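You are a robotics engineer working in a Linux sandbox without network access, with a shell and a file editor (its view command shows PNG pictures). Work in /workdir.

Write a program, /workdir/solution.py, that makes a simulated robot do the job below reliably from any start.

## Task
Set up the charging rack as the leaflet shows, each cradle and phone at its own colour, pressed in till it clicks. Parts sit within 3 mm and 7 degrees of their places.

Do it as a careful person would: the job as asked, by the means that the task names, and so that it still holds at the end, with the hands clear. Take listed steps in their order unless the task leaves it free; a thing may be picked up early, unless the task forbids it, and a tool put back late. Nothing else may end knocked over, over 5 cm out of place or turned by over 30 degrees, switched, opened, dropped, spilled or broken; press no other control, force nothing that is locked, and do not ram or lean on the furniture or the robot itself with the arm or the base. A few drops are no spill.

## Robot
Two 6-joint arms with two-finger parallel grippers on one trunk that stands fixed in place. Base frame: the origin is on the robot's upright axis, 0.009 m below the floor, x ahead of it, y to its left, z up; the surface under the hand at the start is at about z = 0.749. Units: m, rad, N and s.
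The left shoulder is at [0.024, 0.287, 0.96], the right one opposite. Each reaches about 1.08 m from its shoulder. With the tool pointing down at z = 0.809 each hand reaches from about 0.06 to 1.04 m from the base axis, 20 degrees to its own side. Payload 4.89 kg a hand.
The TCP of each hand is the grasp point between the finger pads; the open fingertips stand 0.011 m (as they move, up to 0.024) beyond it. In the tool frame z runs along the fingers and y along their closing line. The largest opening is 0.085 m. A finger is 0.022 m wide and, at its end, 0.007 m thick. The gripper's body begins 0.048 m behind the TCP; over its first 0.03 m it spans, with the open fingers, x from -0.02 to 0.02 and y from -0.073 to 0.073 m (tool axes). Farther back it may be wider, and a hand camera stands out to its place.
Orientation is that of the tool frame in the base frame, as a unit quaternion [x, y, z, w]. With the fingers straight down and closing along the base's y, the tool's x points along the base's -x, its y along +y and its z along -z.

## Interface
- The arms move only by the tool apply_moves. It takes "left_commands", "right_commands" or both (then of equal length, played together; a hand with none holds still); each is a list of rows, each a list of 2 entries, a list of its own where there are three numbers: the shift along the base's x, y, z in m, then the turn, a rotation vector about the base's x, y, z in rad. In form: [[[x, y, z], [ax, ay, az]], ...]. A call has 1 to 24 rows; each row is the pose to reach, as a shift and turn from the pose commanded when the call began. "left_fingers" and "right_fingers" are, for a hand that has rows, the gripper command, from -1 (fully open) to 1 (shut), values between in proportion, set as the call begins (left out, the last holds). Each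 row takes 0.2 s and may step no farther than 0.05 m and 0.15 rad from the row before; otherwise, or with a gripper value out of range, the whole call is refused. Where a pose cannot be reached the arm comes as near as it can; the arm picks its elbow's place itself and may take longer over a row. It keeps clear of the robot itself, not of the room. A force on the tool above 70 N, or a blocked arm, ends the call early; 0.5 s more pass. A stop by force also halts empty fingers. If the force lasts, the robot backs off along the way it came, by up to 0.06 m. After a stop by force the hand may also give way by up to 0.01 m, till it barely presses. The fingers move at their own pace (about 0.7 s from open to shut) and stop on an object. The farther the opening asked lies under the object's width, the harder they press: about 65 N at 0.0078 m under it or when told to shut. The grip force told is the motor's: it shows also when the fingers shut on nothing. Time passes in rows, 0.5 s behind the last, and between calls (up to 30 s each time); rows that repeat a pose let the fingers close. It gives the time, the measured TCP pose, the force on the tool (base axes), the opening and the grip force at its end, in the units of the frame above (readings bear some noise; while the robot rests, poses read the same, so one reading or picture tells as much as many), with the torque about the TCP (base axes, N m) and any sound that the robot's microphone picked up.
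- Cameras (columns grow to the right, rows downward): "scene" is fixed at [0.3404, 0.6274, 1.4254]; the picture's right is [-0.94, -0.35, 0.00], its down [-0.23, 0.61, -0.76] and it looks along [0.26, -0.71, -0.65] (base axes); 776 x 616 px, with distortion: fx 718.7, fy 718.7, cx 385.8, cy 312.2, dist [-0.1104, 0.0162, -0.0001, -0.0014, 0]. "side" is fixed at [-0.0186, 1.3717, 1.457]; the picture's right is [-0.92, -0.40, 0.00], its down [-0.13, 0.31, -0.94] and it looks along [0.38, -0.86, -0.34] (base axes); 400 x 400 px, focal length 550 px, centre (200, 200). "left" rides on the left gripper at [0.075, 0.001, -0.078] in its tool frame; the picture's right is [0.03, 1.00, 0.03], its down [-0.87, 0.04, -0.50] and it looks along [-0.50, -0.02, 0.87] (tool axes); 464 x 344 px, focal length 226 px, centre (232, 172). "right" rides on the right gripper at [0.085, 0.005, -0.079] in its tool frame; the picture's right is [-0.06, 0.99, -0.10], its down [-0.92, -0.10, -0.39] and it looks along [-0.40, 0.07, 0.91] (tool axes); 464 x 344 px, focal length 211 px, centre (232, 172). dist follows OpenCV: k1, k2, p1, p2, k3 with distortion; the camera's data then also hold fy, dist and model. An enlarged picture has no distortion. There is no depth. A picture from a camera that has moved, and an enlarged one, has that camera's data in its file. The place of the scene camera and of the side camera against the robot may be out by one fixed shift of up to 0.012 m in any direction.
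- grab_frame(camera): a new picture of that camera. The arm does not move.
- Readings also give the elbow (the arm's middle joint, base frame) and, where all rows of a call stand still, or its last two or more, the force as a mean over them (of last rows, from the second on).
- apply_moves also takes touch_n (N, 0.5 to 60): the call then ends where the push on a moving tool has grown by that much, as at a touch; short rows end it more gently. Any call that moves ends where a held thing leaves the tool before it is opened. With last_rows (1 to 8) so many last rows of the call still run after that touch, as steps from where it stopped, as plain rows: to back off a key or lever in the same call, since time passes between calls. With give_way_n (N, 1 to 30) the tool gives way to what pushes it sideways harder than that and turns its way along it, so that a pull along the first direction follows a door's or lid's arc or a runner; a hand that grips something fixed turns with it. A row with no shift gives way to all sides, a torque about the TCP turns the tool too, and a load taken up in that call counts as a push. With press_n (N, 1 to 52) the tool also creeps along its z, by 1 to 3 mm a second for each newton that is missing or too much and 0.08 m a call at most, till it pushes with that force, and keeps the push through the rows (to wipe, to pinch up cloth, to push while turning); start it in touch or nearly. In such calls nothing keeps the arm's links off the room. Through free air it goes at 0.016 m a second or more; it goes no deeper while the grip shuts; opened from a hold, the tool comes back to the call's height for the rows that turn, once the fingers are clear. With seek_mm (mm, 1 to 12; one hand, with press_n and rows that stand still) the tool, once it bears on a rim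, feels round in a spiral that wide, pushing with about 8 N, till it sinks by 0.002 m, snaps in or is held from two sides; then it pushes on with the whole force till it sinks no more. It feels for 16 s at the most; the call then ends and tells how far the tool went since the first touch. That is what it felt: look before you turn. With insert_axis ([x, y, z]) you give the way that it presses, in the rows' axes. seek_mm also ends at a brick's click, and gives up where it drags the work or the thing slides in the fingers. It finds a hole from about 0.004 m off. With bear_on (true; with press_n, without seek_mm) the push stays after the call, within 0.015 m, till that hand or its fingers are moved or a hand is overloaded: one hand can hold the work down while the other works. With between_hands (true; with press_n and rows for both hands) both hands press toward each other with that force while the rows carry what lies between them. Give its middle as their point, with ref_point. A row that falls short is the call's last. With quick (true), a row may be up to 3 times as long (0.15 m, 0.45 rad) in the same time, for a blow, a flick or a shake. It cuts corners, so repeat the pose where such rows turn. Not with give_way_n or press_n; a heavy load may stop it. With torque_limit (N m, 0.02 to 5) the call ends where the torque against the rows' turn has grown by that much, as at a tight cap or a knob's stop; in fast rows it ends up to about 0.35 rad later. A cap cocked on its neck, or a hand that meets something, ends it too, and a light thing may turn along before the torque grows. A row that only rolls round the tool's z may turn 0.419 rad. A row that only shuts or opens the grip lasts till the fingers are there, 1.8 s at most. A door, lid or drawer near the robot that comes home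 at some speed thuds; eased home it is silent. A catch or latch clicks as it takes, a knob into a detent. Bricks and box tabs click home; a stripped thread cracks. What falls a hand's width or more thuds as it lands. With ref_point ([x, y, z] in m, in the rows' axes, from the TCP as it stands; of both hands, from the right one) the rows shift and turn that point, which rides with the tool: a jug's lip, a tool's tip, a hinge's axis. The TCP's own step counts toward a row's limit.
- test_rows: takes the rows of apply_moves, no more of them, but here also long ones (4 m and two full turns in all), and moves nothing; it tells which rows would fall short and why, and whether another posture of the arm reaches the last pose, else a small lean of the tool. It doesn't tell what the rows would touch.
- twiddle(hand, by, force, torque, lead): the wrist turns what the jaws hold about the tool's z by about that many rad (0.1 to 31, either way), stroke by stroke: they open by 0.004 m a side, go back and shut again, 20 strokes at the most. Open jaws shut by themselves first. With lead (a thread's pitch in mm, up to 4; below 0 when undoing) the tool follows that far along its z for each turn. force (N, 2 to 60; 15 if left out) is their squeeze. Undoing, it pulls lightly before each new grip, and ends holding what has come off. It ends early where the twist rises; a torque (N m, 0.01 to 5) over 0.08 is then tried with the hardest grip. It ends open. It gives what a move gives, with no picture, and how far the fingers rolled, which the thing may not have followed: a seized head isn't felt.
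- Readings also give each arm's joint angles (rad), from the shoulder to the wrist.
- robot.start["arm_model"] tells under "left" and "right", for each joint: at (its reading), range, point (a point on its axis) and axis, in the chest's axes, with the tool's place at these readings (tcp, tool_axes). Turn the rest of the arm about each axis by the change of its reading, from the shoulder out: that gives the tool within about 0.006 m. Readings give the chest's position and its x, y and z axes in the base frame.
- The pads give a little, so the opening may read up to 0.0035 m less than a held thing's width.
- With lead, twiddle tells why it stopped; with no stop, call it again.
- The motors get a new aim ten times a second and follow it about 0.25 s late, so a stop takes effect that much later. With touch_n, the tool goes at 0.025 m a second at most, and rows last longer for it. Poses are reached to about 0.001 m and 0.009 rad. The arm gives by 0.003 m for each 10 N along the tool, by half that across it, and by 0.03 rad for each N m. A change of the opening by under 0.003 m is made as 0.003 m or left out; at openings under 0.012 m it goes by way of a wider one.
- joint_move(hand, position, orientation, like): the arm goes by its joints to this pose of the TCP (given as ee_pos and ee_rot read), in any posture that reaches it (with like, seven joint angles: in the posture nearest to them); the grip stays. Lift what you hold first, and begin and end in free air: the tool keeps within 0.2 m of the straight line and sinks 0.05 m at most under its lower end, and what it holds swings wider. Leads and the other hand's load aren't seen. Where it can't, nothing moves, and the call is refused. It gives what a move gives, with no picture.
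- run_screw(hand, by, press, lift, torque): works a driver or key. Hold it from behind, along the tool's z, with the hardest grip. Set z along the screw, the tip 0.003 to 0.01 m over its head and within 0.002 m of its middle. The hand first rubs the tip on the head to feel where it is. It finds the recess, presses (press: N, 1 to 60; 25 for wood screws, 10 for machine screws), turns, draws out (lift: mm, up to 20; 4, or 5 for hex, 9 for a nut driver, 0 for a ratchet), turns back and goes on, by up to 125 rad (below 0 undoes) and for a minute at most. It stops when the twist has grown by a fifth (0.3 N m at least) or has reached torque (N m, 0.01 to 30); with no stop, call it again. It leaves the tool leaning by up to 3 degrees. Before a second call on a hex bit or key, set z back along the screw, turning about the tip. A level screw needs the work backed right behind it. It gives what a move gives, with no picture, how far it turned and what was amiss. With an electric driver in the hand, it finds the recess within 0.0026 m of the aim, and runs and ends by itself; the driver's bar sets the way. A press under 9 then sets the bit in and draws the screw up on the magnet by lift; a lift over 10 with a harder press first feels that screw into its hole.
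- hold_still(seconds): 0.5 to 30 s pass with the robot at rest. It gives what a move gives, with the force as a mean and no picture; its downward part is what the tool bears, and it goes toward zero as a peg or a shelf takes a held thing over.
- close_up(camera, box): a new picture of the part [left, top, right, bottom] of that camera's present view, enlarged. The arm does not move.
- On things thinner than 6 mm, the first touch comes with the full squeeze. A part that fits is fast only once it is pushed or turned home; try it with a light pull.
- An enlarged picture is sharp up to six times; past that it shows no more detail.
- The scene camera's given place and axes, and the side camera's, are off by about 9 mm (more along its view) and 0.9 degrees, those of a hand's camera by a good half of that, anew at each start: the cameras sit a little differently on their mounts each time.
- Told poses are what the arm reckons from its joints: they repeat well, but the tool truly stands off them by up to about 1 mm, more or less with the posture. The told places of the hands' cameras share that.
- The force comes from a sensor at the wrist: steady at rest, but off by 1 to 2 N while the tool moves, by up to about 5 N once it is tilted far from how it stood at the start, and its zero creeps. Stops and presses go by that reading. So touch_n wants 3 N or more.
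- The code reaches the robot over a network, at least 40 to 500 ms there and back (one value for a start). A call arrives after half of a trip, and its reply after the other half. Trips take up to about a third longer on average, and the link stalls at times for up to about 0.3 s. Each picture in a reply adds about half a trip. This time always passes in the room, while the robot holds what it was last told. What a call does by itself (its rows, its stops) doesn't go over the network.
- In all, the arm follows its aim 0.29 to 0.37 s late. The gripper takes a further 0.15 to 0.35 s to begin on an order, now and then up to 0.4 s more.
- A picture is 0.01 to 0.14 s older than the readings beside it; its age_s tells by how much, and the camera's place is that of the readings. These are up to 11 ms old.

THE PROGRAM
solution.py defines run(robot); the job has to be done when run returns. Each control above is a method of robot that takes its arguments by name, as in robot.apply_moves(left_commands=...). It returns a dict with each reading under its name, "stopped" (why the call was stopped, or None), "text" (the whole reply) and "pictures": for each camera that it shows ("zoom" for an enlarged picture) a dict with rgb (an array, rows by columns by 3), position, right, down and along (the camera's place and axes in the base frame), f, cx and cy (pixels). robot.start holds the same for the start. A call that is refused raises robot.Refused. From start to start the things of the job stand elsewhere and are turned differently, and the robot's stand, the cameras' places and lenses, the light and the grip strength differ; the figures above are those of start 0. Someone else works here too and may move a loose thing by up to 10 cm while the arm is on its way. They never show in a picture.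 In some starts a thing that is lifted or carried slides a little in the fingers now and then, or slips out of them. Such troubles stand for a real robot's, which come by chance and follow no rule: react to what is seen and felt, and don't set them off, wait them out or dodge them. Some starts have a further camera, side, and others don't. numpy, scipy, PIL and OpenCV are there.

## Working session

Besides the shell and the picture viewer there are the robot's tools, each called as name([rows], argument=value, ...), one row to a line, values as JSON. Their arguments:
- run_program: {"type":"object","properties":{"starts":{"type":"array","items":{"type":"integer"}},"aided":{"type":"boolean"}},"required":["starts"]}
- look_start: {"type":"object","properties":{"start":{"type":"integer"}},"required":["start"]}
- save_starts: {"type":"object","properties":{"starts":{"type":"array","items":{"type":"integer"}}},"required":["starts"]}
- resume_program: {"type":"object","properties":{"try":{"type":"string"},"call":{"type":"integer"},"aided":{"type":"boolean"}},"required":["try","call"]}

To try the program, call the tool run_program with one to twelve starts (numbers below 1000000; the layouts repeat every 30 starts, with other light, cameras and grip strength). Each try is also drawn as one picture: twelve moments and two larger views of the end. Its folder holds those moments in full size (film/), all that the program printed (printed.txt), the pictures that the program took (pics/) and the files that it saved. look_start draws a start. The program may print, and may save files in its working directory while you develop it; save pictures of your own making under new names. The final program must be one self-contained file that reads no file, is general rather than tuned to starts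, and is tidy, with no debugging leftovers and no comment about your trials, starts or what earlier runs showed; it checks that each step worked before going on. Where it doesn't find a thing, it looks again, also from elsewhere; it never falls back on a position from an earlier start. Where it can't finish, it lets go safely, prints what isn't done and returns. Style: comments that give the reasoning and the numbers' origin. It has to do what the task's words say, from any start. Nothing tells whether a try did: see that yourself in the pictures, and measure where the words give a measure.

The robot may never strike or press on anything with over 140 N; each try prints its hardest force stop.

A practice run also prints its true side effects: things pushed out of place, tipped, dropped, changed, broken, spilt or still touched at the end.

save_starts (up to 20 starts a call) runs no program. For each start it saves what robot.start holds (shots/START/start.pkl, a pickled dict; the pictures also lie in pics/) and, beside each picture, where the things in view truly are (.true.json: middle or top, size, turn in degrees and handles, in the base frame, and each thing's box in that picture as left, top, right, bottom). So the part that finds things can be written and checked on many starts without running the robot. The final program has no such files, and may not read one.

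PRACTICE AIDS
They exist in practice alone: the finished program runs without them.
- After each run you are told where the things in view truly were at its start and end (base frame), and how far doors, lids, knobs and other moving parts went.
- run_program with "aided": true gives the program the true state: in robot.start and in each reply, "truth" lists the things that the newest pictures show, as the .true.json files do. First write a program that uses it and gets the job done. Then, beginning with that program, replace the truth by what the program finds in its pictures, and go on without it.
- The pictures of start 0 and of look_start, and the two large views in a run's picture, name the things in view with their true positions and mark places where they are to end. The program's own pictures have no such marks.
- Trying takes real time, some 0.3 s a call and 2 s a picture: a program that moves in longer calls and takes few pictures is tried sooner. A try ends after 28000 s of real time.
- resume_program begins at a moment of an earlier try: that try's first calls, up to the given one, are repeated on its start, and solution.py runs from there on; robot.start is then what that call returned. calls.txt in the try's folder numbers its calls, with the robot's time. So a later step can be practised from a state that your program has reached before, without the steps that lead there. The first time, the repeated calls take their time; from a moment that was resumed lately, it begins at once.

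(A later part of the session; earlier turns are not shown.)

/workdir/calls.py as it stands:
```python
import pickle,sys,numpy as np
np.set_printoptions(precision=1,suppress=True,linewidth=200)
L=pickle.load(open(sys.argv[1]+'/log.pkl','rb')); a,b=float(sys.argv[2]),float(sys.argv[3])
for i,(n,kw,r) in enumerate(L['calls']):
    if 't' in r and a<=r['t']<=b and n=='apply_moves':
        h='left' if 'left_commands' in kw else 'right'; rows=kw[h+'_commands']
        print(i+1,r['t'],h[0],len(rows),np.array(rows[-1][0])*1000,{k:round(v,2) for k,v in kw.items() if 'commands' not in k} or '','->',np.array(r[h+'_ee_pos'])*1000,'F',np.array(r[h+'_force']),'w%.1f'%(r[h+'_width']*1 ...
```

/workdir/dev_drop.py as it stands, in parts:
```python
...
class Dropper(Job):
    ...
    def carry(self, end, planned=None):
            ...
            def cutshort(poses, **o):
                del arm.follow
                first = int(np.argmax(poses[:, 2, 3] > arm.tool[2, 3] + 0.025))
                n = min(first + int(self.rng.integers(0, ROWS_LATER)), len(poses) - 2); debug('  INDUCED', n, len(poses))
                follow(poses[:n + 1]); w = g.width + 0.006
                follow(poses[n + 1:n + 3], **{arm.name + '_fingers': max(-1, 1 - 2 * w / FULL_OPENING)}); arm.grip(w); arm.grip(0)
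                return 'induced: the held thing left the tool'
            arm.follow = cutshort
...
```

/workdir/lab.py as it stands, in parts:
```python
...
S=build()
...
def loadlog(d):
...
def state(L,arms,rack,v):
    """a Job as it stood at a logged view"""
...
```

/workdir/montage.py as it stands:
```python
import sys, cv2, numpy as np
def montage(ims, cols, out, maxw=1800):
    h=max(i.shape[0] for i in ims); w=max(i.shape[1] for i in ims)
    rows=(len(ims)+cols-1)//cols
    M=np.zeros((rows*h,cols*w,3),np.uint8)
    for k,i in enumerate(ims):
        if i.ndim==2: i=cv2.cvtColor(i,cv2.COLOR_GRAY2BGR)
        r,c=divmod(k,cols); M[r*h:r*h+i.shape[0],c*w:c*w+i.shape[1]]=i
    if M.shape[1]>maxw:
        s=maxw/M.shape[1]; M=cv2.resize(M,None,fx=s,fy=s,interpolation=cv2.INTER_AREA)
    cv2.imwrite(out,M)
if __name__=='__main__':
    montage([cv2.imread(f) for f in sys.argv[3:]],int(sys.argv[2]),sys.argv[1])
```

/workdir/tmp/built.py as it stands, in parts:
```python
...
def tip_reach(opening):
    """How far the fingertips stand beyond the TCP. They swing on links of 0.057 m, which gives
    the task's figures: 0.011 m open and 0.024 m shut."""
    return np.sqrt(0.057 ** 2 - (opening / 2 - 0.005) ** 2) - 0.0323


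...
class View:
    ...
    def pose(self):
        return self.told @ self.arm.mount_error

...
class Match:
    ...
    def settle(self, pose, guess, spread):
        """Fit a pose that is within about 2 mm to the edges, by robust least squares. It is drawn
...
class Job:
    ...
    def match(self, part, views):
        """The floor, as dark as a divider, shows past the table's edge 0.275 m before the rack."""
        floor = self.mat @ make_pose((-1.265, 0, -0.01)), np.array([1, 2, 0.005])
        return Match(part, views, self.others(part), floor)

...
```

run_program(starts=[62,66,67,69,71,73,76,78,74,65], aided=true)

```text
start 62: the program ran to its end; ended at 1943 s after 953 calls; force stops 0; side effects: none; picture: runs/015_start62/film.png
truly, at the start (base frame, m): grey divider middle [0.48, 0.212, 0.777], turned 145.0 degrees; grey divider middle [0.527, 0.199, 0.777], turned -178.0 degrees; grey divider middle [0.573, 0.227, 0.777], turned -142.0 degrees; grey divider middle [0.634, 0.213, 0.777], turned -173.0 degrees; grey divider middle [0.682, 0.231, 0.777], turned -179.0 degrees; grey divider middle [0.703, 0.255, 0.777], turned -168.0 degrees; red cradle middle [0.525, 0.129, 0.76], turned 103.0 degrees; red phone middle [0.634, -0.217, 0.812], turned -50.0 degrees; orange cradle middle [0.558, -0.056, 0.76], turned 100.0 degrees; orange phone middle [0.678, -0.224, 0.812], turned 3.0 degrees; yellow cradle middle [0.534, 0.05, 0.76], turned -85.0 degrees; yellow phone middle [0.8, -0.168, 0.812], turned 95.0 degrees; green cradle middle [0.566, -0.132, 0.76], turned 58.0 degrees; green phone middle [0.742, -0.189, 0.812], turned -125.0 degrees; pink cradle middle [0.572, -0.001, 0.76], turned 81.0 degrees; pink phone middle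 [0.568, -0.224, 0.812], turned -158.0 degrees
truly, at the end (base frame, m): grey divider middle [0.739, -0.08, 0.788], turned 103.0 degrees; grey divider middle [0.73, -0.035, 0.788], turned -78.0 degrees; grey divider middle [0.555, 0.145, 0.75], turned 178.0 degrees; grey divider middle [0.719, 0.01, 0.788], turned -78.0 degrees; grey divider middle [0.696, 0.234, 0.774], turned -168.0 degrees; grey divider middle [0.707, 0.256, 0.777], turned -168.0 degrees; red cradle middle [0.695, 0.122, 0.771], turned 102.0 degrees; red phone middle [0.634, -0.216, 0.812], turned -50.0 degrees; orange cradle middle [0.705, 0.077, 0.771], turned 102.0 degrees; orange phone middle [0.679, -0.225, 0.812], turned 3.0 degrees; yellow cradle middle [0.715, 0.032, 0.771], turned -78.0 degrees; yellow phone middle [0.715, 0.032, 0.835], turned -78.0 degrees; green cradle middle [0.725, -0.013, 0.771], turned 102.0 degrees; green phone middle [0.725, -0.013, 0.835], turned -78.0 degrees; pink cradle middle [0.734, -0.058, 0.771], turned 102.0 degrees; pink phone middle [0.734, -0.058, 0.835], turned -78.0 degrees
FATAL too much went wrong
undone ['divider', 'divider', 'divider', 'phone for bay 4 from the right', 'phone for bay 5 from the right'] t 1942.4
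VERDICT 16 [('grey divider', np.float64(139.7), 75, 90), ('grey divider', np.float64(90.1), 89, 29), ('grey divider', np.float64(112.6), 89, 7), ('red phone', np.float64(344.9), 27, 0), ('orange phone', np.float64(304.7), 80, 0)]

start 66: the program ran to its end; ended at 1306 s after 599 calls; force stops 0; side effects: none; picture: runs/015_start66/film.png
truly, at the start (base frame, m): grey divider middle [0.444, 0.212, 0.778], turned -120.0 degrees; grey divider middle [0.492, 0.208, 0.778], turned -171.0 degrees; grey divider middle [0.536, 0.215, 0.778], turned 148.0 degrees; grey divider middle [0.579, 0.221, 0.778], turned -171.0 degrees; grey divider middle [0.601, 0.245, 0.778], turned -157.0 degrees; grey divider middle [0.67, 0.246, 0.778], turned -115.0 degrees; red cradle middle [0.547, -0.013, 0.761], turned 116.0 degrees; red phone middle [0.625, -0.216, 0.812], turned 145.0 degrees; orange cradle middle [0.532, -0.142, 0.761], turned 96.0 degrees; orange phone middle [0.736, -0.202, 0.812], turned -79.0 degrees; yellow cradle middle [0.509, -0.062, 0.761], turned 83.0 degrees; yellow phone middle [0.574, -0.224, 0.812], turned -171.0 degrees; green cradle middle [0.501, 0.11, 0.761], turned 99.0 degrees; green phone middle [0.507, -0.226, 0.812], turned -71.0 degrees; pink cradle middle [0.517, 0.044, 0.761], turned 77.0 degrees; pink phone middle [0.677, -0.207, 0.812], turned 9.0 degrees
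truly, at the end (base frame, m): grey divider middle [0.68, -0.101, 0.79], turned -81.0 degrees; grey divider middle [0.658, 0.035, 0.79], turned -81.0 degrees; grey divider middle [0.666, -0.011, 0.79], turned 99.0 degrees; grey divider middle [0.652, 0.08, 0.79], turned -81.0 degrees; grey divider middle [0.644, 0.125, 0.79], turned -81.0 degrees; grey divider middle [0.673, -0.055, 0.79], turned -81.0 degrees; red cradle middle [0.648, 0.103, 0.772], turned 99.0 degrees; red phone middle [0.648, 0.103, 0.836], turned -81.0 degrees; orange cradle middle [0.655, 0.057, 0.772], turned 99.0 degrees; orange phone middle [0.655, 0.057, 0.836], turned -81.0 degrees; yellow cradle middle [0.662, 0.012, 0.772], turned 99.0 degrees; yellow phone middle [0.662, 0.012, 0.836], turned -81.0 degrees; green cradle middle [0.669, -0.033, 0.772], turned 99.0 degrees; green phone middle [0.669, -0.033, 0.836], turned -81.0 degrees; pink cradle middle [0.676, -0.078, 0.772], turned 99.0 degrees; pink phone middle [0.676, -0.078, 0.836], turned -81.0 degrees
undone [] t 1305.6
VERDICT 16 []

start 67: the program ran to its end; ended at 1123 s after 590 calls; force stops 0; side effects: none; picture: runs/015_start67/film.png
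truly, at the start (base frame, m): grey divider middle [0.358, 0.182, 0.773], turned -155.0 degrees; grey divider middle [0.394, 0.203, 0.773], turned 52.0 degrees; grey divider middle [0.437, 0.208, 0.773], turned -173.0 degrees; grey divider middle [0.485, 0.221, 0.773], turned 162.0 degrees; grey divider middle [0.515, 0.203, 0.773], turned -169.0 degrees; grey divider middle [0.549, 0.228, 0.773], turned -159.0 degrees; red cradle middle [0.401, -0.052, 0.756], turned -111.0 degrees; red phone middle [0.405, -0.228, 0.807], turned 110.0 degrees; orange cradle middle [0.4, 0.005, 0.756], turned 82.0 degrees; orange phone middle [0.569, -0.207, 0.807], turned 128.0 degrees; yellow cradle middle [0.396, -0.126, 0.756], turned -110.0 degrees; yellow phone middle [0.511, -0.223, 0.807], turned -173.0 degrees; green cradle middle [0.364, 0.095, 0.756], turned -94.0 degrees; green phone middle [0.615, -0.211, 0.807], turned -34.0 degrees; pink cradle middle [0.397, 0.052, 0.756], turned -81.0 degrees; pink phone middle [0.459, -0.23, 0.807], turned -173.0 degrees
truly, at the end (base frame, m): grey divider middle [0.564, -0.066, 0.784], turned -83.0 degrees; grey divider middle [0.569, -0.111, 0.784], turned 96.0 degrees; grey divider middle [0.548, 0.07, 0.784], turned -83.0 degrees; grey divider middle [0.542, 0.116, 0.784], turned 97.0 degrees; grey divider middle [0.553, 0.025, 0.784], turned -83.0 degrees; grey divider middle [0.559, -0.02, 0.784], turned -83.0 degrees; red cradle middle [0.545, 0.093, 0.767], turned -83.0 degrees; red phone middle [0.545, 0.093, 0.83], turned -83.0 degrees; orange cradle middle [0.55, 0.048, 0.767], turned -83.0 degrees; orange phone middle [0.55, 0.048, 0.83], turned -83.0 degrees; yellow cradle middle [0.556, 0.002, 0.767], turned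 -83.0 degrees; yellow phone middle [0.556, 0.002, 0.83], turned -83.0 degrees; green cradle middle [0.561, -0.043, 0.767], turned -84.0 degrees; green phone middle [0.561, -0.043, 0.83], turned -84.0 degrees; pink cradle middle [0.566, -0.088, 0.767], turned -83.0 degrees; pink phone middle [0.566, -0.088, 0.83], turned -83.0 degrees
undone [] t 1122.8
VERDICT 16 []

start 69: the program ran to its end; ended at 1128 s after 583 calls; force stops 0; side effects: none; picture: runs/015_start69/film.png
truly, at the start (base frame, m): grey divider middle [0.5, 0.203, 0.775], turned 161.0 degrees; grey divider middle [0.562, 0.182, 0.775], turned 168.0 degrees; grey divider middle [0.588, 0.175, 0.775], turned 174.0 degrees; grey divider middle [0.647, 0.164, 0.775], turned 34.0 degrees; grey divider middle [0.69, 0.155, 0.775], turned 168.0 degrees; grey divider middle [0.732, 0.146, 0.775], turned -55.0 degrees; red cradle middle [0.468, -0.135, 0.758], turned -98.0 degrees; red phone middle [0.419, -0.222, 0.809], turned -4.0 degrees; orange cradle middle [0.511, 0.09, 0.758], turned 68.0 degrees; orange phone middle [0.465, -0.241, 0.809], turned 165.0 degrees; yellow cradle middle [0.483, -0.046, 0.758], turned 88.0 degrees; yellow phone middle [0.644, -0.289, 0.809], turned -142.0 degrees; green cradle middle [0.488, 0.024, 0.758], turned -92.0 degrees; green phone middle [0.587, -0.275, 0.809], turned 57.0 degrees; pink cradle middle [0.468, -0.087, 0.758], turned 82.0 degrees; pink phone middle [0.536, -0.257, 0.809], turned -143.0 degrees
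truly, at the end (base frame, m): grey divider middle [0.644, -0.082, 0.786], turned 77.0 degrees; grey divider middle [0.674, 0.051, 0.786], turned 77.0 degrees; grey divider middle [0.664, 0.007, 0.786], turned -103.0 degrees; grey divider middle [0.625, -0.17, 0.786], turned 77.0 degrees; grey divider middle [0.655, -0.037, 0.786], turned 77.0 degrees; grey divider middle [0.635, -0.126, 0.786], turned -103.0 degrees; red cradle middle [0.669, 0.029, 0.769], turned -103.0 degrees; red phone middle [0.669, 0.029, 0.831], turned -103.0 degrees; orange cradle middle [0.659, -0.015, 0.769], turned 77.0 degrees; orange phone middle [0.659, -0.015, 0.831], turned -102.0 degrees; yellow cradle middle [0.649, -0.059, 0.769], turned 77.0 degrees; yellow phone middle [0.649, -0.059, 0.831], turned -102.0 degrees; green cradle middle [0.64, -0.104, 0.769], turned -103.0 degrees; green phone middle [0.64, -0.104, 0.831], turned -103.0 degrees; pink cradle middle [0.63, -0.148, 0.769], turned 78.0 degrees; pink phone middle [0.63, -0.148, 0.831], turned -103.0 degrees
undone [] t 1127.5
VERDICT 16 []

start 71: the program ran to its end; ended at 1457 s after 703 calls; force stops 2, the hardest at 186 N; side effects: none; picture: runs/015_start71/film.png
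truly, at the start (base frame, m): grey divider middle [0.357, 0.192, 0.768], turned -170.0 degrees; grey divider middle [0.397, 0.211, 0.768], turned -126.0 degrees; grey divider middle [0.442, 0.208, 0.768], turned -170.0 degrees; grey divider middle [0.485, 0.216, 0.768], turned -122.0 degrees; grey divider middle [0.528, 0.223, 0.768], turned -170.0 degrees; grey divider middle [0.575, 0.235, 0.768], turned 52.0 degrees; red cradle middle [0.41, -0.072, 0.751], turned 114.0 degrees; red phone middle [0.654, -0.195, 0.802], turned -84.0 degrees; orange cradle middle [0.424, -0.016, 0.751], turned 123.0 degrees; orange phone middle [0.593, -0.205, 0.802], turned -170.0 degrees; yellow cradle middle [0.413, 0.024, 0.751], turned 118.0 degrees; yellow phone middle [0.44, -0.233, 0.802], turned 53.0 degrees; green cradle middle [0.403, 0.112, 0.751], turned 103.0 degrees; green phone middle [0.536, -0.213, 0.802], turned -117.0 degrees; pink cradle middle [0.433, -0.131, 0.751], turned -28.0 degrees; pink phone middle [0.491, -0.224, 0.802], turned -170.0 degrees
truly, at the end (base frame, m): grey divider middle [0.578, -0.012, 0.779], turned -80.0 degrees; grey divider middle [0.362, 0.107, 0.742], turned 51.0 degrees; grey divider middle [0.569, 0.033, 0.779], turned -80.0 degrees; grey divider middle [0.593, -0.101, 0.779], turned -80.0 degrees; grey divider middle [0.561, 0.077, 0.779], turned -80.0 degrees; grey divider middle [0.585, -0.056, 0.779], turned 100.0 degrees; red cradle middle [0.557, 0.1, 0.762], turned 101.0 degrees; red phone middle [0.557, 0.1, 0.825], turned -80.0 degrees; orange cradle middle [0.565, 0.055, 0.762], turned 100.0 degrees; orange phone middle [0.565, 0.055, 0.825], turned -79.0 degrees; yellow cradle middle [0.573, 0.011, 0.762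], turned -80.0 degrees; yellow phone middle [0.573, 0.011, 0.825], turned -80.0 degrees; green cradle middle [0.581, -0.034, 0.762], turned 100.0 degrees; green phone middle [0.581, -0.034, 0.825], turned -79.0 degrees; pink cradle middle [0.589, -0.078, 0.762], turned -80.0 degrees; pink phone middle [0.589, -0.078, 0.825], turned -79.0 degrees
undone ['divider'] t 1456.7
VERDICT 16 [('grey divider', np.float64(195.0), -50, 90)]

start 73: the program ran to its end; ended at 1059 s after 547 calls; force stops 0; side effects: none; picture: runs/015_start73/film.png
truly, at the start (base frame, m): grey divider middle [0.53, 0.214, 0.784], turned -4.0 degrees; grey divider middle [0.57, 0.209, 0.784], turned -168.0 degrees; grey divider middle [0.594, 0.206, 0.784], turned -159.0 degrees; grey divider middle [0.649, 0.225, 0.784], turned 52.0 degrees; grey divider middle [0.702, 0.239, 0.784], turned -168.0 degrees; grey divider middle [0.753, 0.247, 0.784], turned -45.0 degrees; red cradle middle [0.617, -0.133, 0.767], turned 84.0 degrees; red phone middle [0.681, -0.229, 0.82], turned -106.0 degrees; orange cradle middle [0.591, 0.041, 0.767], turned 102.0 degrees; orange phone middle [0.734, -0.218, 0.82], turned -168.0 degrees; yellow cradle middle [0.605, -0.077, 0.767], turned 104.0 degrees; yellow phone middle [0.771, -0.216, 0.82], turned -163.0 degrees; green cradle middle [0.582, -0.025, 0.767], turned 123.0 degrees; green phone middle [0.628, -0.241, 0.82], turned 65.0 degrees; pink cradle middle [0.554, 0.107, 0.767], turned -90.0 degrees; pink phone middle [0.839, -0.194, 0.82], turned -122.0 degrees
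truly, at the end (base frame, m): grey divider middle [0.752, 0.042, 0.796], turned 103.0 degrees; grey divider middle [0.742, 0.088, 0.796], turned 102.0 degrees; grey divider middle [0.732, 0.134, 0.796], turned -78.0 degrees; grey divider middle [0.783, -0.096, 0.796], turned 102.0 degrees; grey divider middle [0.763, -0.004, 0.796], turned -78.0 degrees; grey divider middle [0.772, -0.05, 0.796], turned -78.0 degrees; red cradle middle [0.737, 0.111, 0.779], turned 102.0 degrees; red phone middle [0.737, 0.111, 0.844], turned -78.0 degrees; orange cradle middle [0.747, 0.065, 0.779], turned 102.0 degrees; orange phone middle [0.747, 0.065, 0.844], turned -77.0 degrees; yellow cradle middle [0.757, 0.019, 0.779], turned 102.0 degrees; yellow phone middle [0.757, 0.019, 0.844], turned -78.0 degrees; green cradle middle [0.767, -0.027, 0.779], turned 103.0 degrees; green phone middle [0.767, -0.027, 0.844], turned -78.0 degrees; pink cradle middle [0.777, -0.073, 0.779], turned -78.0 degrees; pink phone middle [0.777, -0.073, 0.844], turned -78.0 degrees
undone [] t 1059.2
VERDICT 16 []

start 76: the program ran to its end; ended at 1541 s after 654 calls; force stops 0; side effects: dk fin was dropped, not set down; picture: runs/015_start76/film.png
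truly, at the start (base frame, m): grey divider middle [0.505, 0.162, 0.765], turned -14.0 degrees; grey divider middle [0.55, 0.16, 0.765], turned -158.0 degrees; grey divider middle [0.589, 0.141, 0.765], turned -147.0 degrees; grey divider middle [0.635, 0.136, 0.765], turned -150.0 degrees; grey divider middle [0.68, 0.105, 0.765], turned 3.0 degrees; grey divider middle [0.697, 0.126, 0.765], turned 179.0 degrees; red cradle middle [0.471, -0.057, 0.748], turned -116.0 degrees; red phone middle [0.604, -0.307, 0.799], turned -14.0 degrees; orange cradle middle [0.498, 0.07, 0.748], turned -87.0 degrees; orange phone middle [0.552, -0.303, 0.799], turned -88.0 degrees; yellow cradle middle [0.463, -0.168, 0.748], turned -105.0 degrees; yellow phone middle [0.387, -0.235, 0.799], turned -139.0 degrees; green cradle middle [0.498, -0.007, 0.748], turned 82.0 degrees; green phone middle [0.454, -0.269, 0.799], turned 166.0 degrees; pink cradle middle [0.466, -0.125, 0.748], turned 67.0 degrees; pink phone middle [0.504, -0.282, 0.799], turned 166.0 degrees
truly, at the end (base frame, m): grey divider middle [0.61, -0.156, 0.777], turned 76.0 degrees; grey divider middle [0.632, -0.068, 0.777], turned -104.0 degrees; grey divider middle [0.621, -0.112, 0.777], turned -104.0 degrees; grey divider middle [0.599, -0.199, 0.777], turned -104.0 degrees; grey divider middle [0.658, 0.067, 0.754], turned 76.0 degrees; grey divider middle [0.643, -0.025, 0.777], turned -104.0 degrees; red cradle middle [0.648, -0.003, 0.76], turned -104.0 degrees; red phone middle [0.648, -0.003, 0.822], turned -104.0 degrees; orange cradle middle [0.637, -0.046, 0.76], turned -104.0 degrees; orange phone middle [0.637, -0.046, 0.822], turned -104.0 degrees; yellow cradle middle [0.626, -0.09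, 0.76], turned -104.0 degrees; yellow phone middle [0.626, -0.09, 0.822], turned -104.0 degrees; green cradle middle [0.615, -0.133, 0.76], turned 76.0 degrees; green phone middle [0.615, -0.133, 0.822], turned -104.0 degrees; pink cradle middle [0.604, -0.177, 0.76], turned 76.0 degrees; pink phone middle [0.604, -0.177, 0.822], turned -104.0 degrees
undone ['divider'] t 1540.3
VERDICT 16 [('grey divider', np.float64(53.0), 0, 85)]

start 78: the program ran to its end; ended at 1536 s after 719 calls; force stops 0; side effects: none; picture: runs/015_start78/film.png
truly, at the start (base frame, m): grey divider middle [0.593, 0.239, 0.767], turned 151.0 degrees; grey divider middle [0.632, 0.252, 0.767], turned -171.0 degrees; grey divider middle [0.674, 0.259, 0.767], turned -171.0 degrees; grey divider middle [0.716, 0.266, 0.767], turned -38.0 degrees; grey divider middle [0.758, 0.273, 0.767], turned 162.0 degrees; grey divider middle [0.8, 0.279, 0.767], turned -171.0 degrees; red cradle middle [0.672, 0.052, 0.751], turned -62.0 degrees; red phone middle [0.763, -0.158, 0.801], turned 138.0 degrees; orange cradle middle [0.648, -0.068, 0.751], turned -97.0 degrees; orange phone middle [0.713, -0.166, 0.801], turned -171.0 degrees; yellow cradle middle [0.633, 0.101, 0.751], turned -70.0 degrees; yellow phone middle [0.875, -0.135, 0.801], turned -72.0 degrees; green cradle middle [0.636, 0.167, 0.751], turned -44.0 degrees; green phone middle [0.663, -0.174, 0.801], turned 136.0 degrees; pink cradle middle [0.66, -0.013, 0.751], turned 70.0 degrees; pink phone middle [0.814, -0.15, 0.801], turned 9.0 degrees
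truly, at the end (base frame, m): grey divider middle [0.817, -0.045, 0.778], turned 99.0 degrees; grey divider middle [0.803, 0.043, 0.778], turned -81.0 degrees; grey divider middle [0.796, 0.086, 0.778], turned -81.0 degrees; grey divider middle [0.661, 0.069, 0.741], turned 8.0 degrees; grey divider middle [0.81, -0.002, 0.778], turned 99.0 degrees; grey divider middle [0.789, 0.13, 0.778], turned -81.0 degrees; red cradle middle [0.785, 0.152, 0.762], turned -81.0 degrees; red phone middle [0.785, 0.152, 0.823], turned -81.0 degrees; orange cradle middle [0.792, 0.108, 0.762], turned -81.0 degrees; orange phone middle [0.792, 0.108, 0.823], turned -81.0 degrees; yellow cradle middle [0.799, 0.064, 0.762], turned -81.0 degrees; yellow phone middle [0.799, 0.064, 0.823], turned -81.0 degrees; green cradle middle [0.806, 0.021, 0.762], turned -81.0 degrees; green phone middle [0.806, 0.021, 0.823], turned -80.0 degrees; pink cradle middle [0.813, -0.023, 0.762], turned 99.0 degrees; pink phone middle [0.813, -0.023, 0.823], turned -81.0 degrees
undone ['divider'] t 1535.3
VERDICT 16 [('grey divider', np.float64(141.0), 89, 90)]

start 74: the program ran to its end; ended at 2059 s after 1065 calls; force stops 0; side effects: none; picture: runs/015_start74/film.png
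truly, at the start (base frame, m): grey divider middle [0.739, 0.301, 0.775], turned -17.0 degrees; grey divider middle [0.76, 0.28, 0.775], turned 177.0 degrees; grey divider middle [0.822, 0.296, 0.775], turned -43.0 degrees; grey divider middle [0.869, 0.288, 0.775], turned -179.0 degrees; grey divider middle [0.91, 0.262, 0.775], turned -172.0 degrees; grey divider middle [0.94, 0.296, 0.775], turned 26.0 degrees; red cradle middle [0.73, -0.056, 0.758], turned -105.0 degrees; red phone middle [0.819, -0.145, 0.809], turned -58.0 degrees; orange cradle middle [0.732, 0.02, 0.758], turned 99.0 degrees; orange phone middle [0.922, -0.149, 0.809], turned -142.0 degrees; yellow cradle middle [0.736, 0.13, 0.758], turned -71.0 degrees; yellow phone middle [0.768, -0.143, 0.809], turned 178.0 degrees; green cradle middle [0.731, 0.191, 0.758], turned -96.0 degrees; green phone middle [0.706, -0.149, 0.809], turned 117.0 degrees; pink cradle middle [0.748, 0.085, 0.758], turned 110.0 degrees; pink phone middle [0.871, -0.147, 0.809], turned -2.0 degrees
truly, at the end (base frame, m): grey divider middle [0.905, 0.181, 0.786], turned -92.0 degrees; grey divider middle [0.903, 0.136, 0.786], turned 88.0 degrees; grey divider middle [0.895, -0.045, 0.786], turned -92.0 degrees; grey divider middle [0.901, 0.09, 0.786], turned -92.0 degrees; grey divider middle [0.899, 0.045, 0.786], turned -93.0 degrees; grey divider middle [0.898, 0.0, 0.786], turned 88.0 degrees; red cradle middle [0.903, 0.158, 0.77], turned -92.0 degrees; red phone middle [0.903, 0.158, 0.832], turned -92.0 degrees; orange cradle middle [0.902, 0.113, 0.77], turned 88.0 degrees; orange phone middle [0.902, 0.113, 0.832], turned -92.0 degrees; yellow cradle middle [0.9, 0.068, 0.77], turned -92.0 degrees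; yellow phone middle [0.9, 0.068, 0.832], turned -92.0 degrees; green cradle middle [0.898, 0.023, 0.77], turned -92.0 degrees; green phone middle [0.898, 0.023, 0.832], turned -92.0 degrees; pink cradle middle [0.896, -0.022, 0.77], turned 88.0 degrees; pink phone middle [0.896, -0.022, 0.832], turned -92.0 degrees
undone [] t 2058.8
VERDICT 16 []

start 65: the program ran to its end; ended at 4057 s after 2121 calls; force stops 0; side effects: dk phone pink was dropped, not set down; picture: runs/015_start65/film.png
truly, at the start (base frame, m): grey divider middle [0.675, 0.285, 0.774], turned -36.0 degrees; grey divider middle [0.717, 0.288, 0.774], turned -176.0 degrees; grey divider middle [0.76, 0.291, 0.774], turned -134.0 degrees; grey divider middle [0.803, 0.295, 0.774], turned 41.0 degrees; grey divider middle [0.846, 0.298, 0.774], turned -176.0 degrees; grey divider middle [0.889, 0.301, 0.774], turned -37.0 degrees; red cradle middle [0.713, -0.059, 0.758], turned -83.0 degrees; red phone middle [0.698, -0.155, 0.808], turned -173.0 degrees; orange cradle middle [0.694, 0.186, 0.758], turned 75.0 degrees; orange phone middle [0.866, -0.131, 0.808], turned -126.0 degrees; yellow cradle middle [0.72, 0.139, 0.758], turned 90.0 degrees; yellow phone middle [0.823, -0.136, 0.808], turned 58.0 degrees; green cradle middle [0.734, 0.068, 0.758], turned 77.0 degrees; green phone middle [0.917, -0.127, 0.808], turned -176.0 degrees; pink cradle middle [0.716, 0.007, 0.758], turned -84.0 degrees; pink phone middle [0.763, -0.145, 0.808], turned 74.0 degrees
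truly, at the end (base frame, m): grey divider middle [0.888, 0.017, 0.786], turned -85.0 degrees; grey divider middle [0.883, 0.061, 0.786], turned -85.0 degrees; grey divider middle [0.879, 0.138, 0.783], turned -84.0 degrees; grey divider middle [0.76, 0.087, 0.774], turned -85.0 degrees; grey divider middle [0.882, 0.104, 0.782], turned 84.0 degrees; grey divider middle [0.891, -0.028, 0.786], turned -85.0 degrees; red cradle middle [0.873, 0.173, 0.769], turned 95.0 degrees; red phone middle [0.7, -0.155, 0.808], turned -173.0 degrees; orange cradle middle [0.877, 0.129, 0.769], turned 95.0 degrees; orange phone middle [0.868, -0.132, 0.808], turned -126.0 degrees; yellow cradle middle [0.881, 0.084, 0.769], turned 95.0 degrees; yellow phone middle [0.825, -0.136, 0.808], turned 58.0 degrees; green cradle middle [0.886, 0.039, 0.769], turned 95.0 degrees; green phone middle [0.919, -0.128, 0.808], turned -176.0 degrees; pink cradle middle [0.89, -0.005, 0.769], turned -85.0 degrees; pink phone middle [0.769, -0.144, 0.808], turned 68.0 degrees
FATAL too much went wrong
undone ['divider', 'divider', 'divider', 'phone for bay 1 from the right', 'phone for bay 2 from the right', 'phone for bay 3 from the right', 'phone for bay 4 from the right', 'phone for bay 5 from the right'] t 4057.2
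VERDICT 16 [('grey divider', np.float64(13.2), 1, 57), ('grey divider', np.float64(121.9), 0, 0), ('grey divider', np.float64(4.9), -11, 90), ('red phone', np.float64(371.9), -88, 0), ('orange phone', np.float64(261.4), -41, 0), ('yellow phone', np.float64(227.9), 143, 0), ('green phone', np.float64(171.6), -91, 0), ('pink phone', np.float64(184.8), 153, 0)]
```

```bash
cd /workdir && python3 brief.py -a runs/015_start{71,76,78} | grep -v 'a[01] ag.../... h... pr-\?[012]\.[0-9]!\? P[0-9]*!\?\( to... P[0-9]*!\)\?$' | sed 's/the held thing left the tool//; s/stopped in row//g' | cut -c1-230; python3 t25.py 'runs/015*71'
```

```text
== runs/015_start71

 172 c1 r c-0.4 a0 ag.86/.84 h.76 pr7.0 h.78 pr1.0 P8 to0.8 P18!
 246 c2 r c-0.4 a0 ag0.04/0.07 TROUBLE it has been moved re:c.89 re:c.88 re:d.39 re:d.35 re:d.40 re:d.39 se:c.71
 418 c4 r c0.5 a0 ag.96/.95 INDUCED 4 11 TROUBLE induced:  re:c.90 se:c.85
 611 d l c-0.4 a0 ag.63/.63 h.37 pr5.6 h.37 pr-1.4 P0
 703 d l c-0.4 a0 ag.40/.40 STOP 724.4  13 (left hand): the held thing lef HEARD 724.4 thud TROUBLE  13 (left hand): the held thing left t re:d.51 re:d.42 se:d.63
 758 d l c-0.3 a0 ag.61/.61 STOP 781.9  11 (left hand): the held thing lef TROUBLE  11 (left hand): the held thing left t re:d.41 re:d.63 se:d.45
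 908 d l c3.6 a2 HANDOVER ag.80/.74 TROUBLE the fingers did not get round it re:d.38 se:d.55
 968 d l c4.3 a2 HANDOVER ag.79/.79 STOP 987.2  1 (left hand): the force on the to TROUBLE the fingers did not get round it se:d.55
1026 d l c3.4 a2 HANDOVER ag.76/.76 STOP 1046.0  2 (left hand): the force on the t TROUBLE the fingers did not get round it se:d.46
1090 d l c4.4 a2 HANDOVER ag.77/.78 TROUBLE the fingers did not get round it
1272 p4 r c-0.3 a0 ag.83/.84 INDUCED 2 36 TROUBLE induced:  re:d.38 re:p.63 se:d.24 se:p.56
1379 p5 r c-0.4 a0 ag.74/.75 h.73 pr1.2 P16! re:d.18 re:d.15 re:d.19 re:d.28 re:d.28 se:d.00 real 1243.4876537322998
== runs/015_start76

 415 c3 r c-0.1 a0 ag.99/.99 INDUCED 7 15 TROUBLE induced:  se:c.67
 474 c3 r c0.0 a0 HANDOVER ag.98/.98 h.71 FLIPPED h.85 h.83 pr0.6 P8
 744 d l c-0.2 a0 ag.59/.59 h.59 pr3.6 P9
 832 d l c1.6 a1 ag.57/.56 INDUCED 8 24 TROUBLE induced:  re:d.49 re:d.40 se:d.53
 950 d l c5.1 a2 HANDOVER ag.58/.58 TROUBLE the fingers did not get round it re:d.56 re:d.49 se:d.52
1012 d l c4.8 a2 HANDOVER ag.61/.61 TROUBLE the fingers did not get round it re:d.56 re:d.42 se:d.51
1078 d l c5.0 a2 HANDOVER ag.61/.60 TROUBLE the fingers did not get round it re:d.55 re:d.46 se:d.52
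1145 d l c5.0 a2 HANDOVER ag.59/.59 TROUBLE the fingers did not get round it
1384 p5 r c-0.3 a0 ag.81/.81 INDUCED 3 36 HEARD 1407.5 thud TROUBLE induced:  re:d.35 se:d.39 se:p.53
1447 p5 r c-0.3 a0 ag.82/.83 h.72 pr1.0 P9! re:d.15 re:d.25 re:d.28 re:d.17 re:d.17 real 1295.012906551361
== runs/015_start78

 172 c1 r c-0.4 a0 ag.99/.99 h.82 pr0.3 P9 to0.1 P32! STOP 242.0  3 (right hand): the held thing lef
 243 c2 r c-0.5 a0 ag.88/.88 h.82 pr0.0 P8 to0.3 P44! STOP 311.9  3 (right hand): the held thing lef
 313 c3 r c-0.3 a0 ag.00/.00 TROUBLE it has been moved re:c.93 se:c.88
 364 c3 r c0.4 a0 ag.99/.99 INDUCED 2 12 TROUBLE induced:  re:c.94 re:d.39 re:d.33 re:d.36 re:d.32 se:c.91
 434 c3 r c0.4 a0 ag.99/.99 h.88 pr5.9 h.87 pr1.5 P11 to0.1 P37! STOP 519.3  3 (right hand): the held thing lef
 521 c4 r c-0.1 a0 ag.99/.99 h.87 pr1.1 P11 to0.2 P39! STOP 587.3  3 (right hand): the held thing lef
 589 c5 r c-0.2 a0 ag.98/.98 h.84 pr1.2 P11 to-0.0 P37! STOP 652.5  3 (right hand): the held thing lef
 654 d l c-0.0 a0 ag.73/.73 INDUCED 8 20 TROUBLE induced:  se:d.42
 959 d l c3.1 a1 HANDOVER ag.24/.40 TROUBLE it has been moved re:d.53 re:d.51 re:d.54 se:d.58
1011 d l c3.5 a2 HANDOVER ag.81/.82 TROUBLE the fingers did not get round it re:d.53 re:d.49 re:d.55 se:d.48
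1071 d l c4.4 a2 HANDOVER ag.80/.82 TROUBLE the fingers did not get round it re:d.49 re:d.49 re:d.52 se:d.49
1131 d l c3.6 a2 HANDOVER ag.80/.81 TROUBLE the fingers did not get round it
1211 p2 r c-0.0 a0 ag.71/.65 INDUCED 4 50 HEARD 1237.8 thud TROUBLE induced:  re:p.50 re:p.43 se:d.05 se:p.42
1443 p5 r c0.1 a0 ag.92/.91 h.84 pr0.6 P10! re:d.25 re:d.19 re:d.20 re:d.14 re:d.18 se:d.24 real 1377.1517856121063
71 478 987.2 l [-151.  107.   27.] [  -3.    2. -100.] w18 hand 4 grey divider1 wrist 50 green cradle12 the force on the tool passed its limit at 70 N (the readin
71 508 1046.0 l [-172.  124.   28.] [   0.    0. -100.] w6 hand -0 grey divider1 wrist 50 green cradle12 the force on the tool passed its limit at 186 N (the readi
```

```bash
cd /workdir && for r in "924 932" "983 990" "1042 1049" "1104 1112"; do python3 calls.py runs/015_start71 $r | cut -c1-140; echo; done; python3 calls.py runs/015_start78 1024 1034 | cut -c1-140; python3 calls.py runs/015_start76 964 974 | cut -c1-140; python3 - <<'E'
from lab import *
np.set_printoptions(precision=1,suppress=True,linewidth=200)
for d,t0,t1 in (('71',908,1130),('78',1011,1160),('76',950,1040)):
    L,arms,views,rack=loadlog('runs/015_start'+d)
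    for v in views:
        if v.tag=='look_again/pick' and t0<v.reading['t']<t1:
            j=state(L,arms,rack,v); p=j.grasp.part; sc,pose=j.match(p,[v]).settle(p.pose,p.pose,S.TUMBLED/6)
            print(d,'mat %.1f'%(j.mat[2,3]*1000),p.pose[:3,3]*1000,pose[:3,3]*1000,pose[2,:3]*100,'tool',(pose@j.grasp.hold)[:3,3]*1000,'reach %.1f'%(S.tip_reach(j.grasp.width)*1000),[(t['centre'],t['tilt'],t['foot_top_z']) for t in v.truth if t['tilt']>60])
E
```

```text
444 924.2 l 20 [ -36.3    0.8 -183.8]  -> [421.6  80.2 775.8] F [-0.1  0.8  1.9] w66.5  
446 925.7 l 1 [-0.7  0.8 -4.8]  -> [420.8  81.  771.1] F [-0.3  0.4  1.9] w66.5  
447 926.9 l 2 [ 0.1  0.  -9.5] {'touch_n': 5} -> [420.4  81.1 761.8] F [-0.4  0.6  1.8] w66.5  
448 929.1 l 3 [0 0 0] {'left_fingers': 1.0} -> [419.9  81.3 763.5] F [-2.2  1.   0.6] w52.4  
449 932.0 l 3 [0 0 0] {'left_fingers': -0.56} -> [420.5  80.6 764.6] F [-0.3  0.5  1.1] w66.7  

474 983.1 l 19 [ -17.6   12.2 -187.2]  -> [405.9  87.2 777.1] F [-0.7  0.1  1.3] w66.7  
476 984.6 l 1 [-0.6  1.3 -5.7]  -> [405.4  88.8 771.5] F [-0.2  0.   1.4] w66.7  
477 985.8 l 2 [-0.4 -0.1 -9.7] {'touch_n': 5} -> [404.7  88.9 761.2] F [-0.7  0.2  1.1] w66.7  
478 987.2 l 3 [0 0 0] {'left_fingers': 1.0} -> [404.9  88.5 766.7] F [-4.8  3.5 19. ] w17.7  the force on the tool passed its limit at 70 

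506 1042.7 l 1 [-0.1  0.7 -5.8]  -> [381.4 100.2 770.9] F [-0.6  0.5  1.4] w67.2  
507 1043.9 l 2 [-0.   0.8 -9.2] {'touch_n': 5} -> [381.1 101.7 761.7] F [-1.1  0.3  1.3] w67.2  
508 1046.0 l 3 [0 0 0] {'left_fingers': 1.0} -> [381.3 101.5 768. ] F [-2.5  0.3  3.8] w6.0  the force on the tool passed its limit at 186
509 1048.3 l 3 [0 0 0] {'left_fingers': -0.56} -> [380.5 102.  767.5] F [-1.  -0.1  0.6] w66.5  

535 1104.6 l 19 [-34.1 -51.2 -12.5]  -> [389.3 103.3 962.1] F [-0.3  0.4  0.7] w66.5  
536 1109.0 l 18 [  -3.1   -4.7 -184.2]  -> [385.6  98.6 777.8] F [-0.8 -0.4  1.3] w66.5  
538 1110.5 l 1 [-0.2  0.8 -6.3]  -> [385.6  99.3 771.2] F [-0.4 -0.3  0.9] w66.5  
539 1111.7 l 2 [-0.6  0.3 -9.7] {'touch_n': 5} -> [385.3  99.5 761.1] F [-0.8 -0.7  1. ] w66.5  

490 1024.1 l 22 [ -70.7   53.5 -212.7]  -> [670.7  62.5 776.5] F [ 0.2  1.  -0.1] w65.5  
492 1025.7 l 1 [-0.5 -0.3 -5. ]  -> [669.6  62.  771.6] F [ 0.9  1.2 -0.4] w65.5  
493 1027.0 l 2 [ 0.6  0.2 -9.5] {'touch_n': 5} -> [670.9  62.6 762.1] F [ 0.7  1.2 -0.2] w65.5  
494 1029.7 l 3 [0 0 0] {'left_fingers': 1.0} -> [670.6  62.  766.6] F [-1.8  2.4  8.3] w0.0  
495 1032.4 l 3 [0 0 0] {'left_fingers': -0.54} -> [670.7  61.9 766.4] F [ 0.6  1.4 -0.2] w65.9  
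496 1033.5 l 1 [-0.4  0.5 10.2]  -> [670.2  63.1 772.6] F [ 0.7  1.3 -1.2] w65.9  
408 964.5 l 1 [-0.3 -0.5 -5.3]  -> [652.4  55.2 787.3] F [-0.5  0.  -0.4] w66.0  
409 966.1 l 3 [ -0.9  -1.  -11.9] {'touch_n': 5} -> [651.6  54.  774.8] F [-1.   0.8 -0.3] w66.0  
410 968.8 l 3 [0 0 0] {'left_fingers': 1.0} -> [651.9  53.6 780.8] F [-3.   1.1 11.5] w0.0  
411 971.9 l 3 [0 0 0] {'left_fingers': -0.56} -> [652.3  54.  780.5] F [-1.7 -0.2 -0.7] w66.5  
412 973.2 l 1 [ 0.5  1.4 11.5]  -> [651.8  55.1 786.7] F [-1.   0.1 -0.5] w66.5  
71 mat 740.0 [421.4  80.5 742.1] [420.9  81.1 741.9] [-100.    -0.2   -0. ] tool [420.9  81.  761.6] reach 19.8 [([0.42, 0.081, 0.742], 90, [0.74, 0.744])]
71 mat 740.0 [404.6  88.4 742.4] [404.5  89.  742.1] [-99.9  -0.4   3.2] tool [405.   88.7 761.8] reach 19.8 [([0.404, 0.09, 0.742], 90, [0.74, 0.744])]
71 mat 740.0 [381.6 100.3 742.3] [381.4 101.1 742. ] [100.    0.3   0.1] tool [381.4 101.  761.7] reach 19.8 [([0.381, 0.102, 0.742], 90, [0.74, 0.744])]
71 mat 740.0 [384.5  99.1 742.3] [384.3  99.8 741.8] [-99.9   0.9   3.6] tool [385.   99.6 761.5] reach 19.8 [([0.384, 0.1, 0.742], 90, [0.74, 0.744])]
78 mat 740.2 [670.3  62.4 742.3] [670.1  62.1 742.2] [-100.    -0.4    0. ] tool [670.2  62.2 762.1] reach 20.0 [([0.67, 0.063, 0.741], 90, [0.739, 0.743])]
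78 mat 740.2 [680.3  55.6 742.7] [680.3  55.3 742.4] [-99.9  -0.2  -4.2] tool [681.   54.8 762.3] reach 20.0 [([0.68, 0.056, 0.741], 90, [0.739, 0.743])]
78 mat 740.2 [660.3  69.7 742.2] [660.2  69.5 742.1] [100.    0.1   0. ] tool [660.2  69.6 762. ] reach 20.0 [([0.66, 0.07, 0.741], 90, [0.739, 0.743])]
76 mat 737.1 [646.4  58.  755.2] [646.2  57.8 755.3] [99.3 -7.2  9.6] tool [651.5  54.2 775.4] reach 19.8 [([0.646, 0.058, 0.755], 84, [0.746, 0.763])]
76 mat 737.1 [650.8  61.1 755.1] [650.7  60.8 755.1] [99.4 -6.3  9.5] tool [656.1  57.1 775.2] reach 19.8 [([0.65, 0.061, 0.754], 84, [0.747, 0.762])]
```

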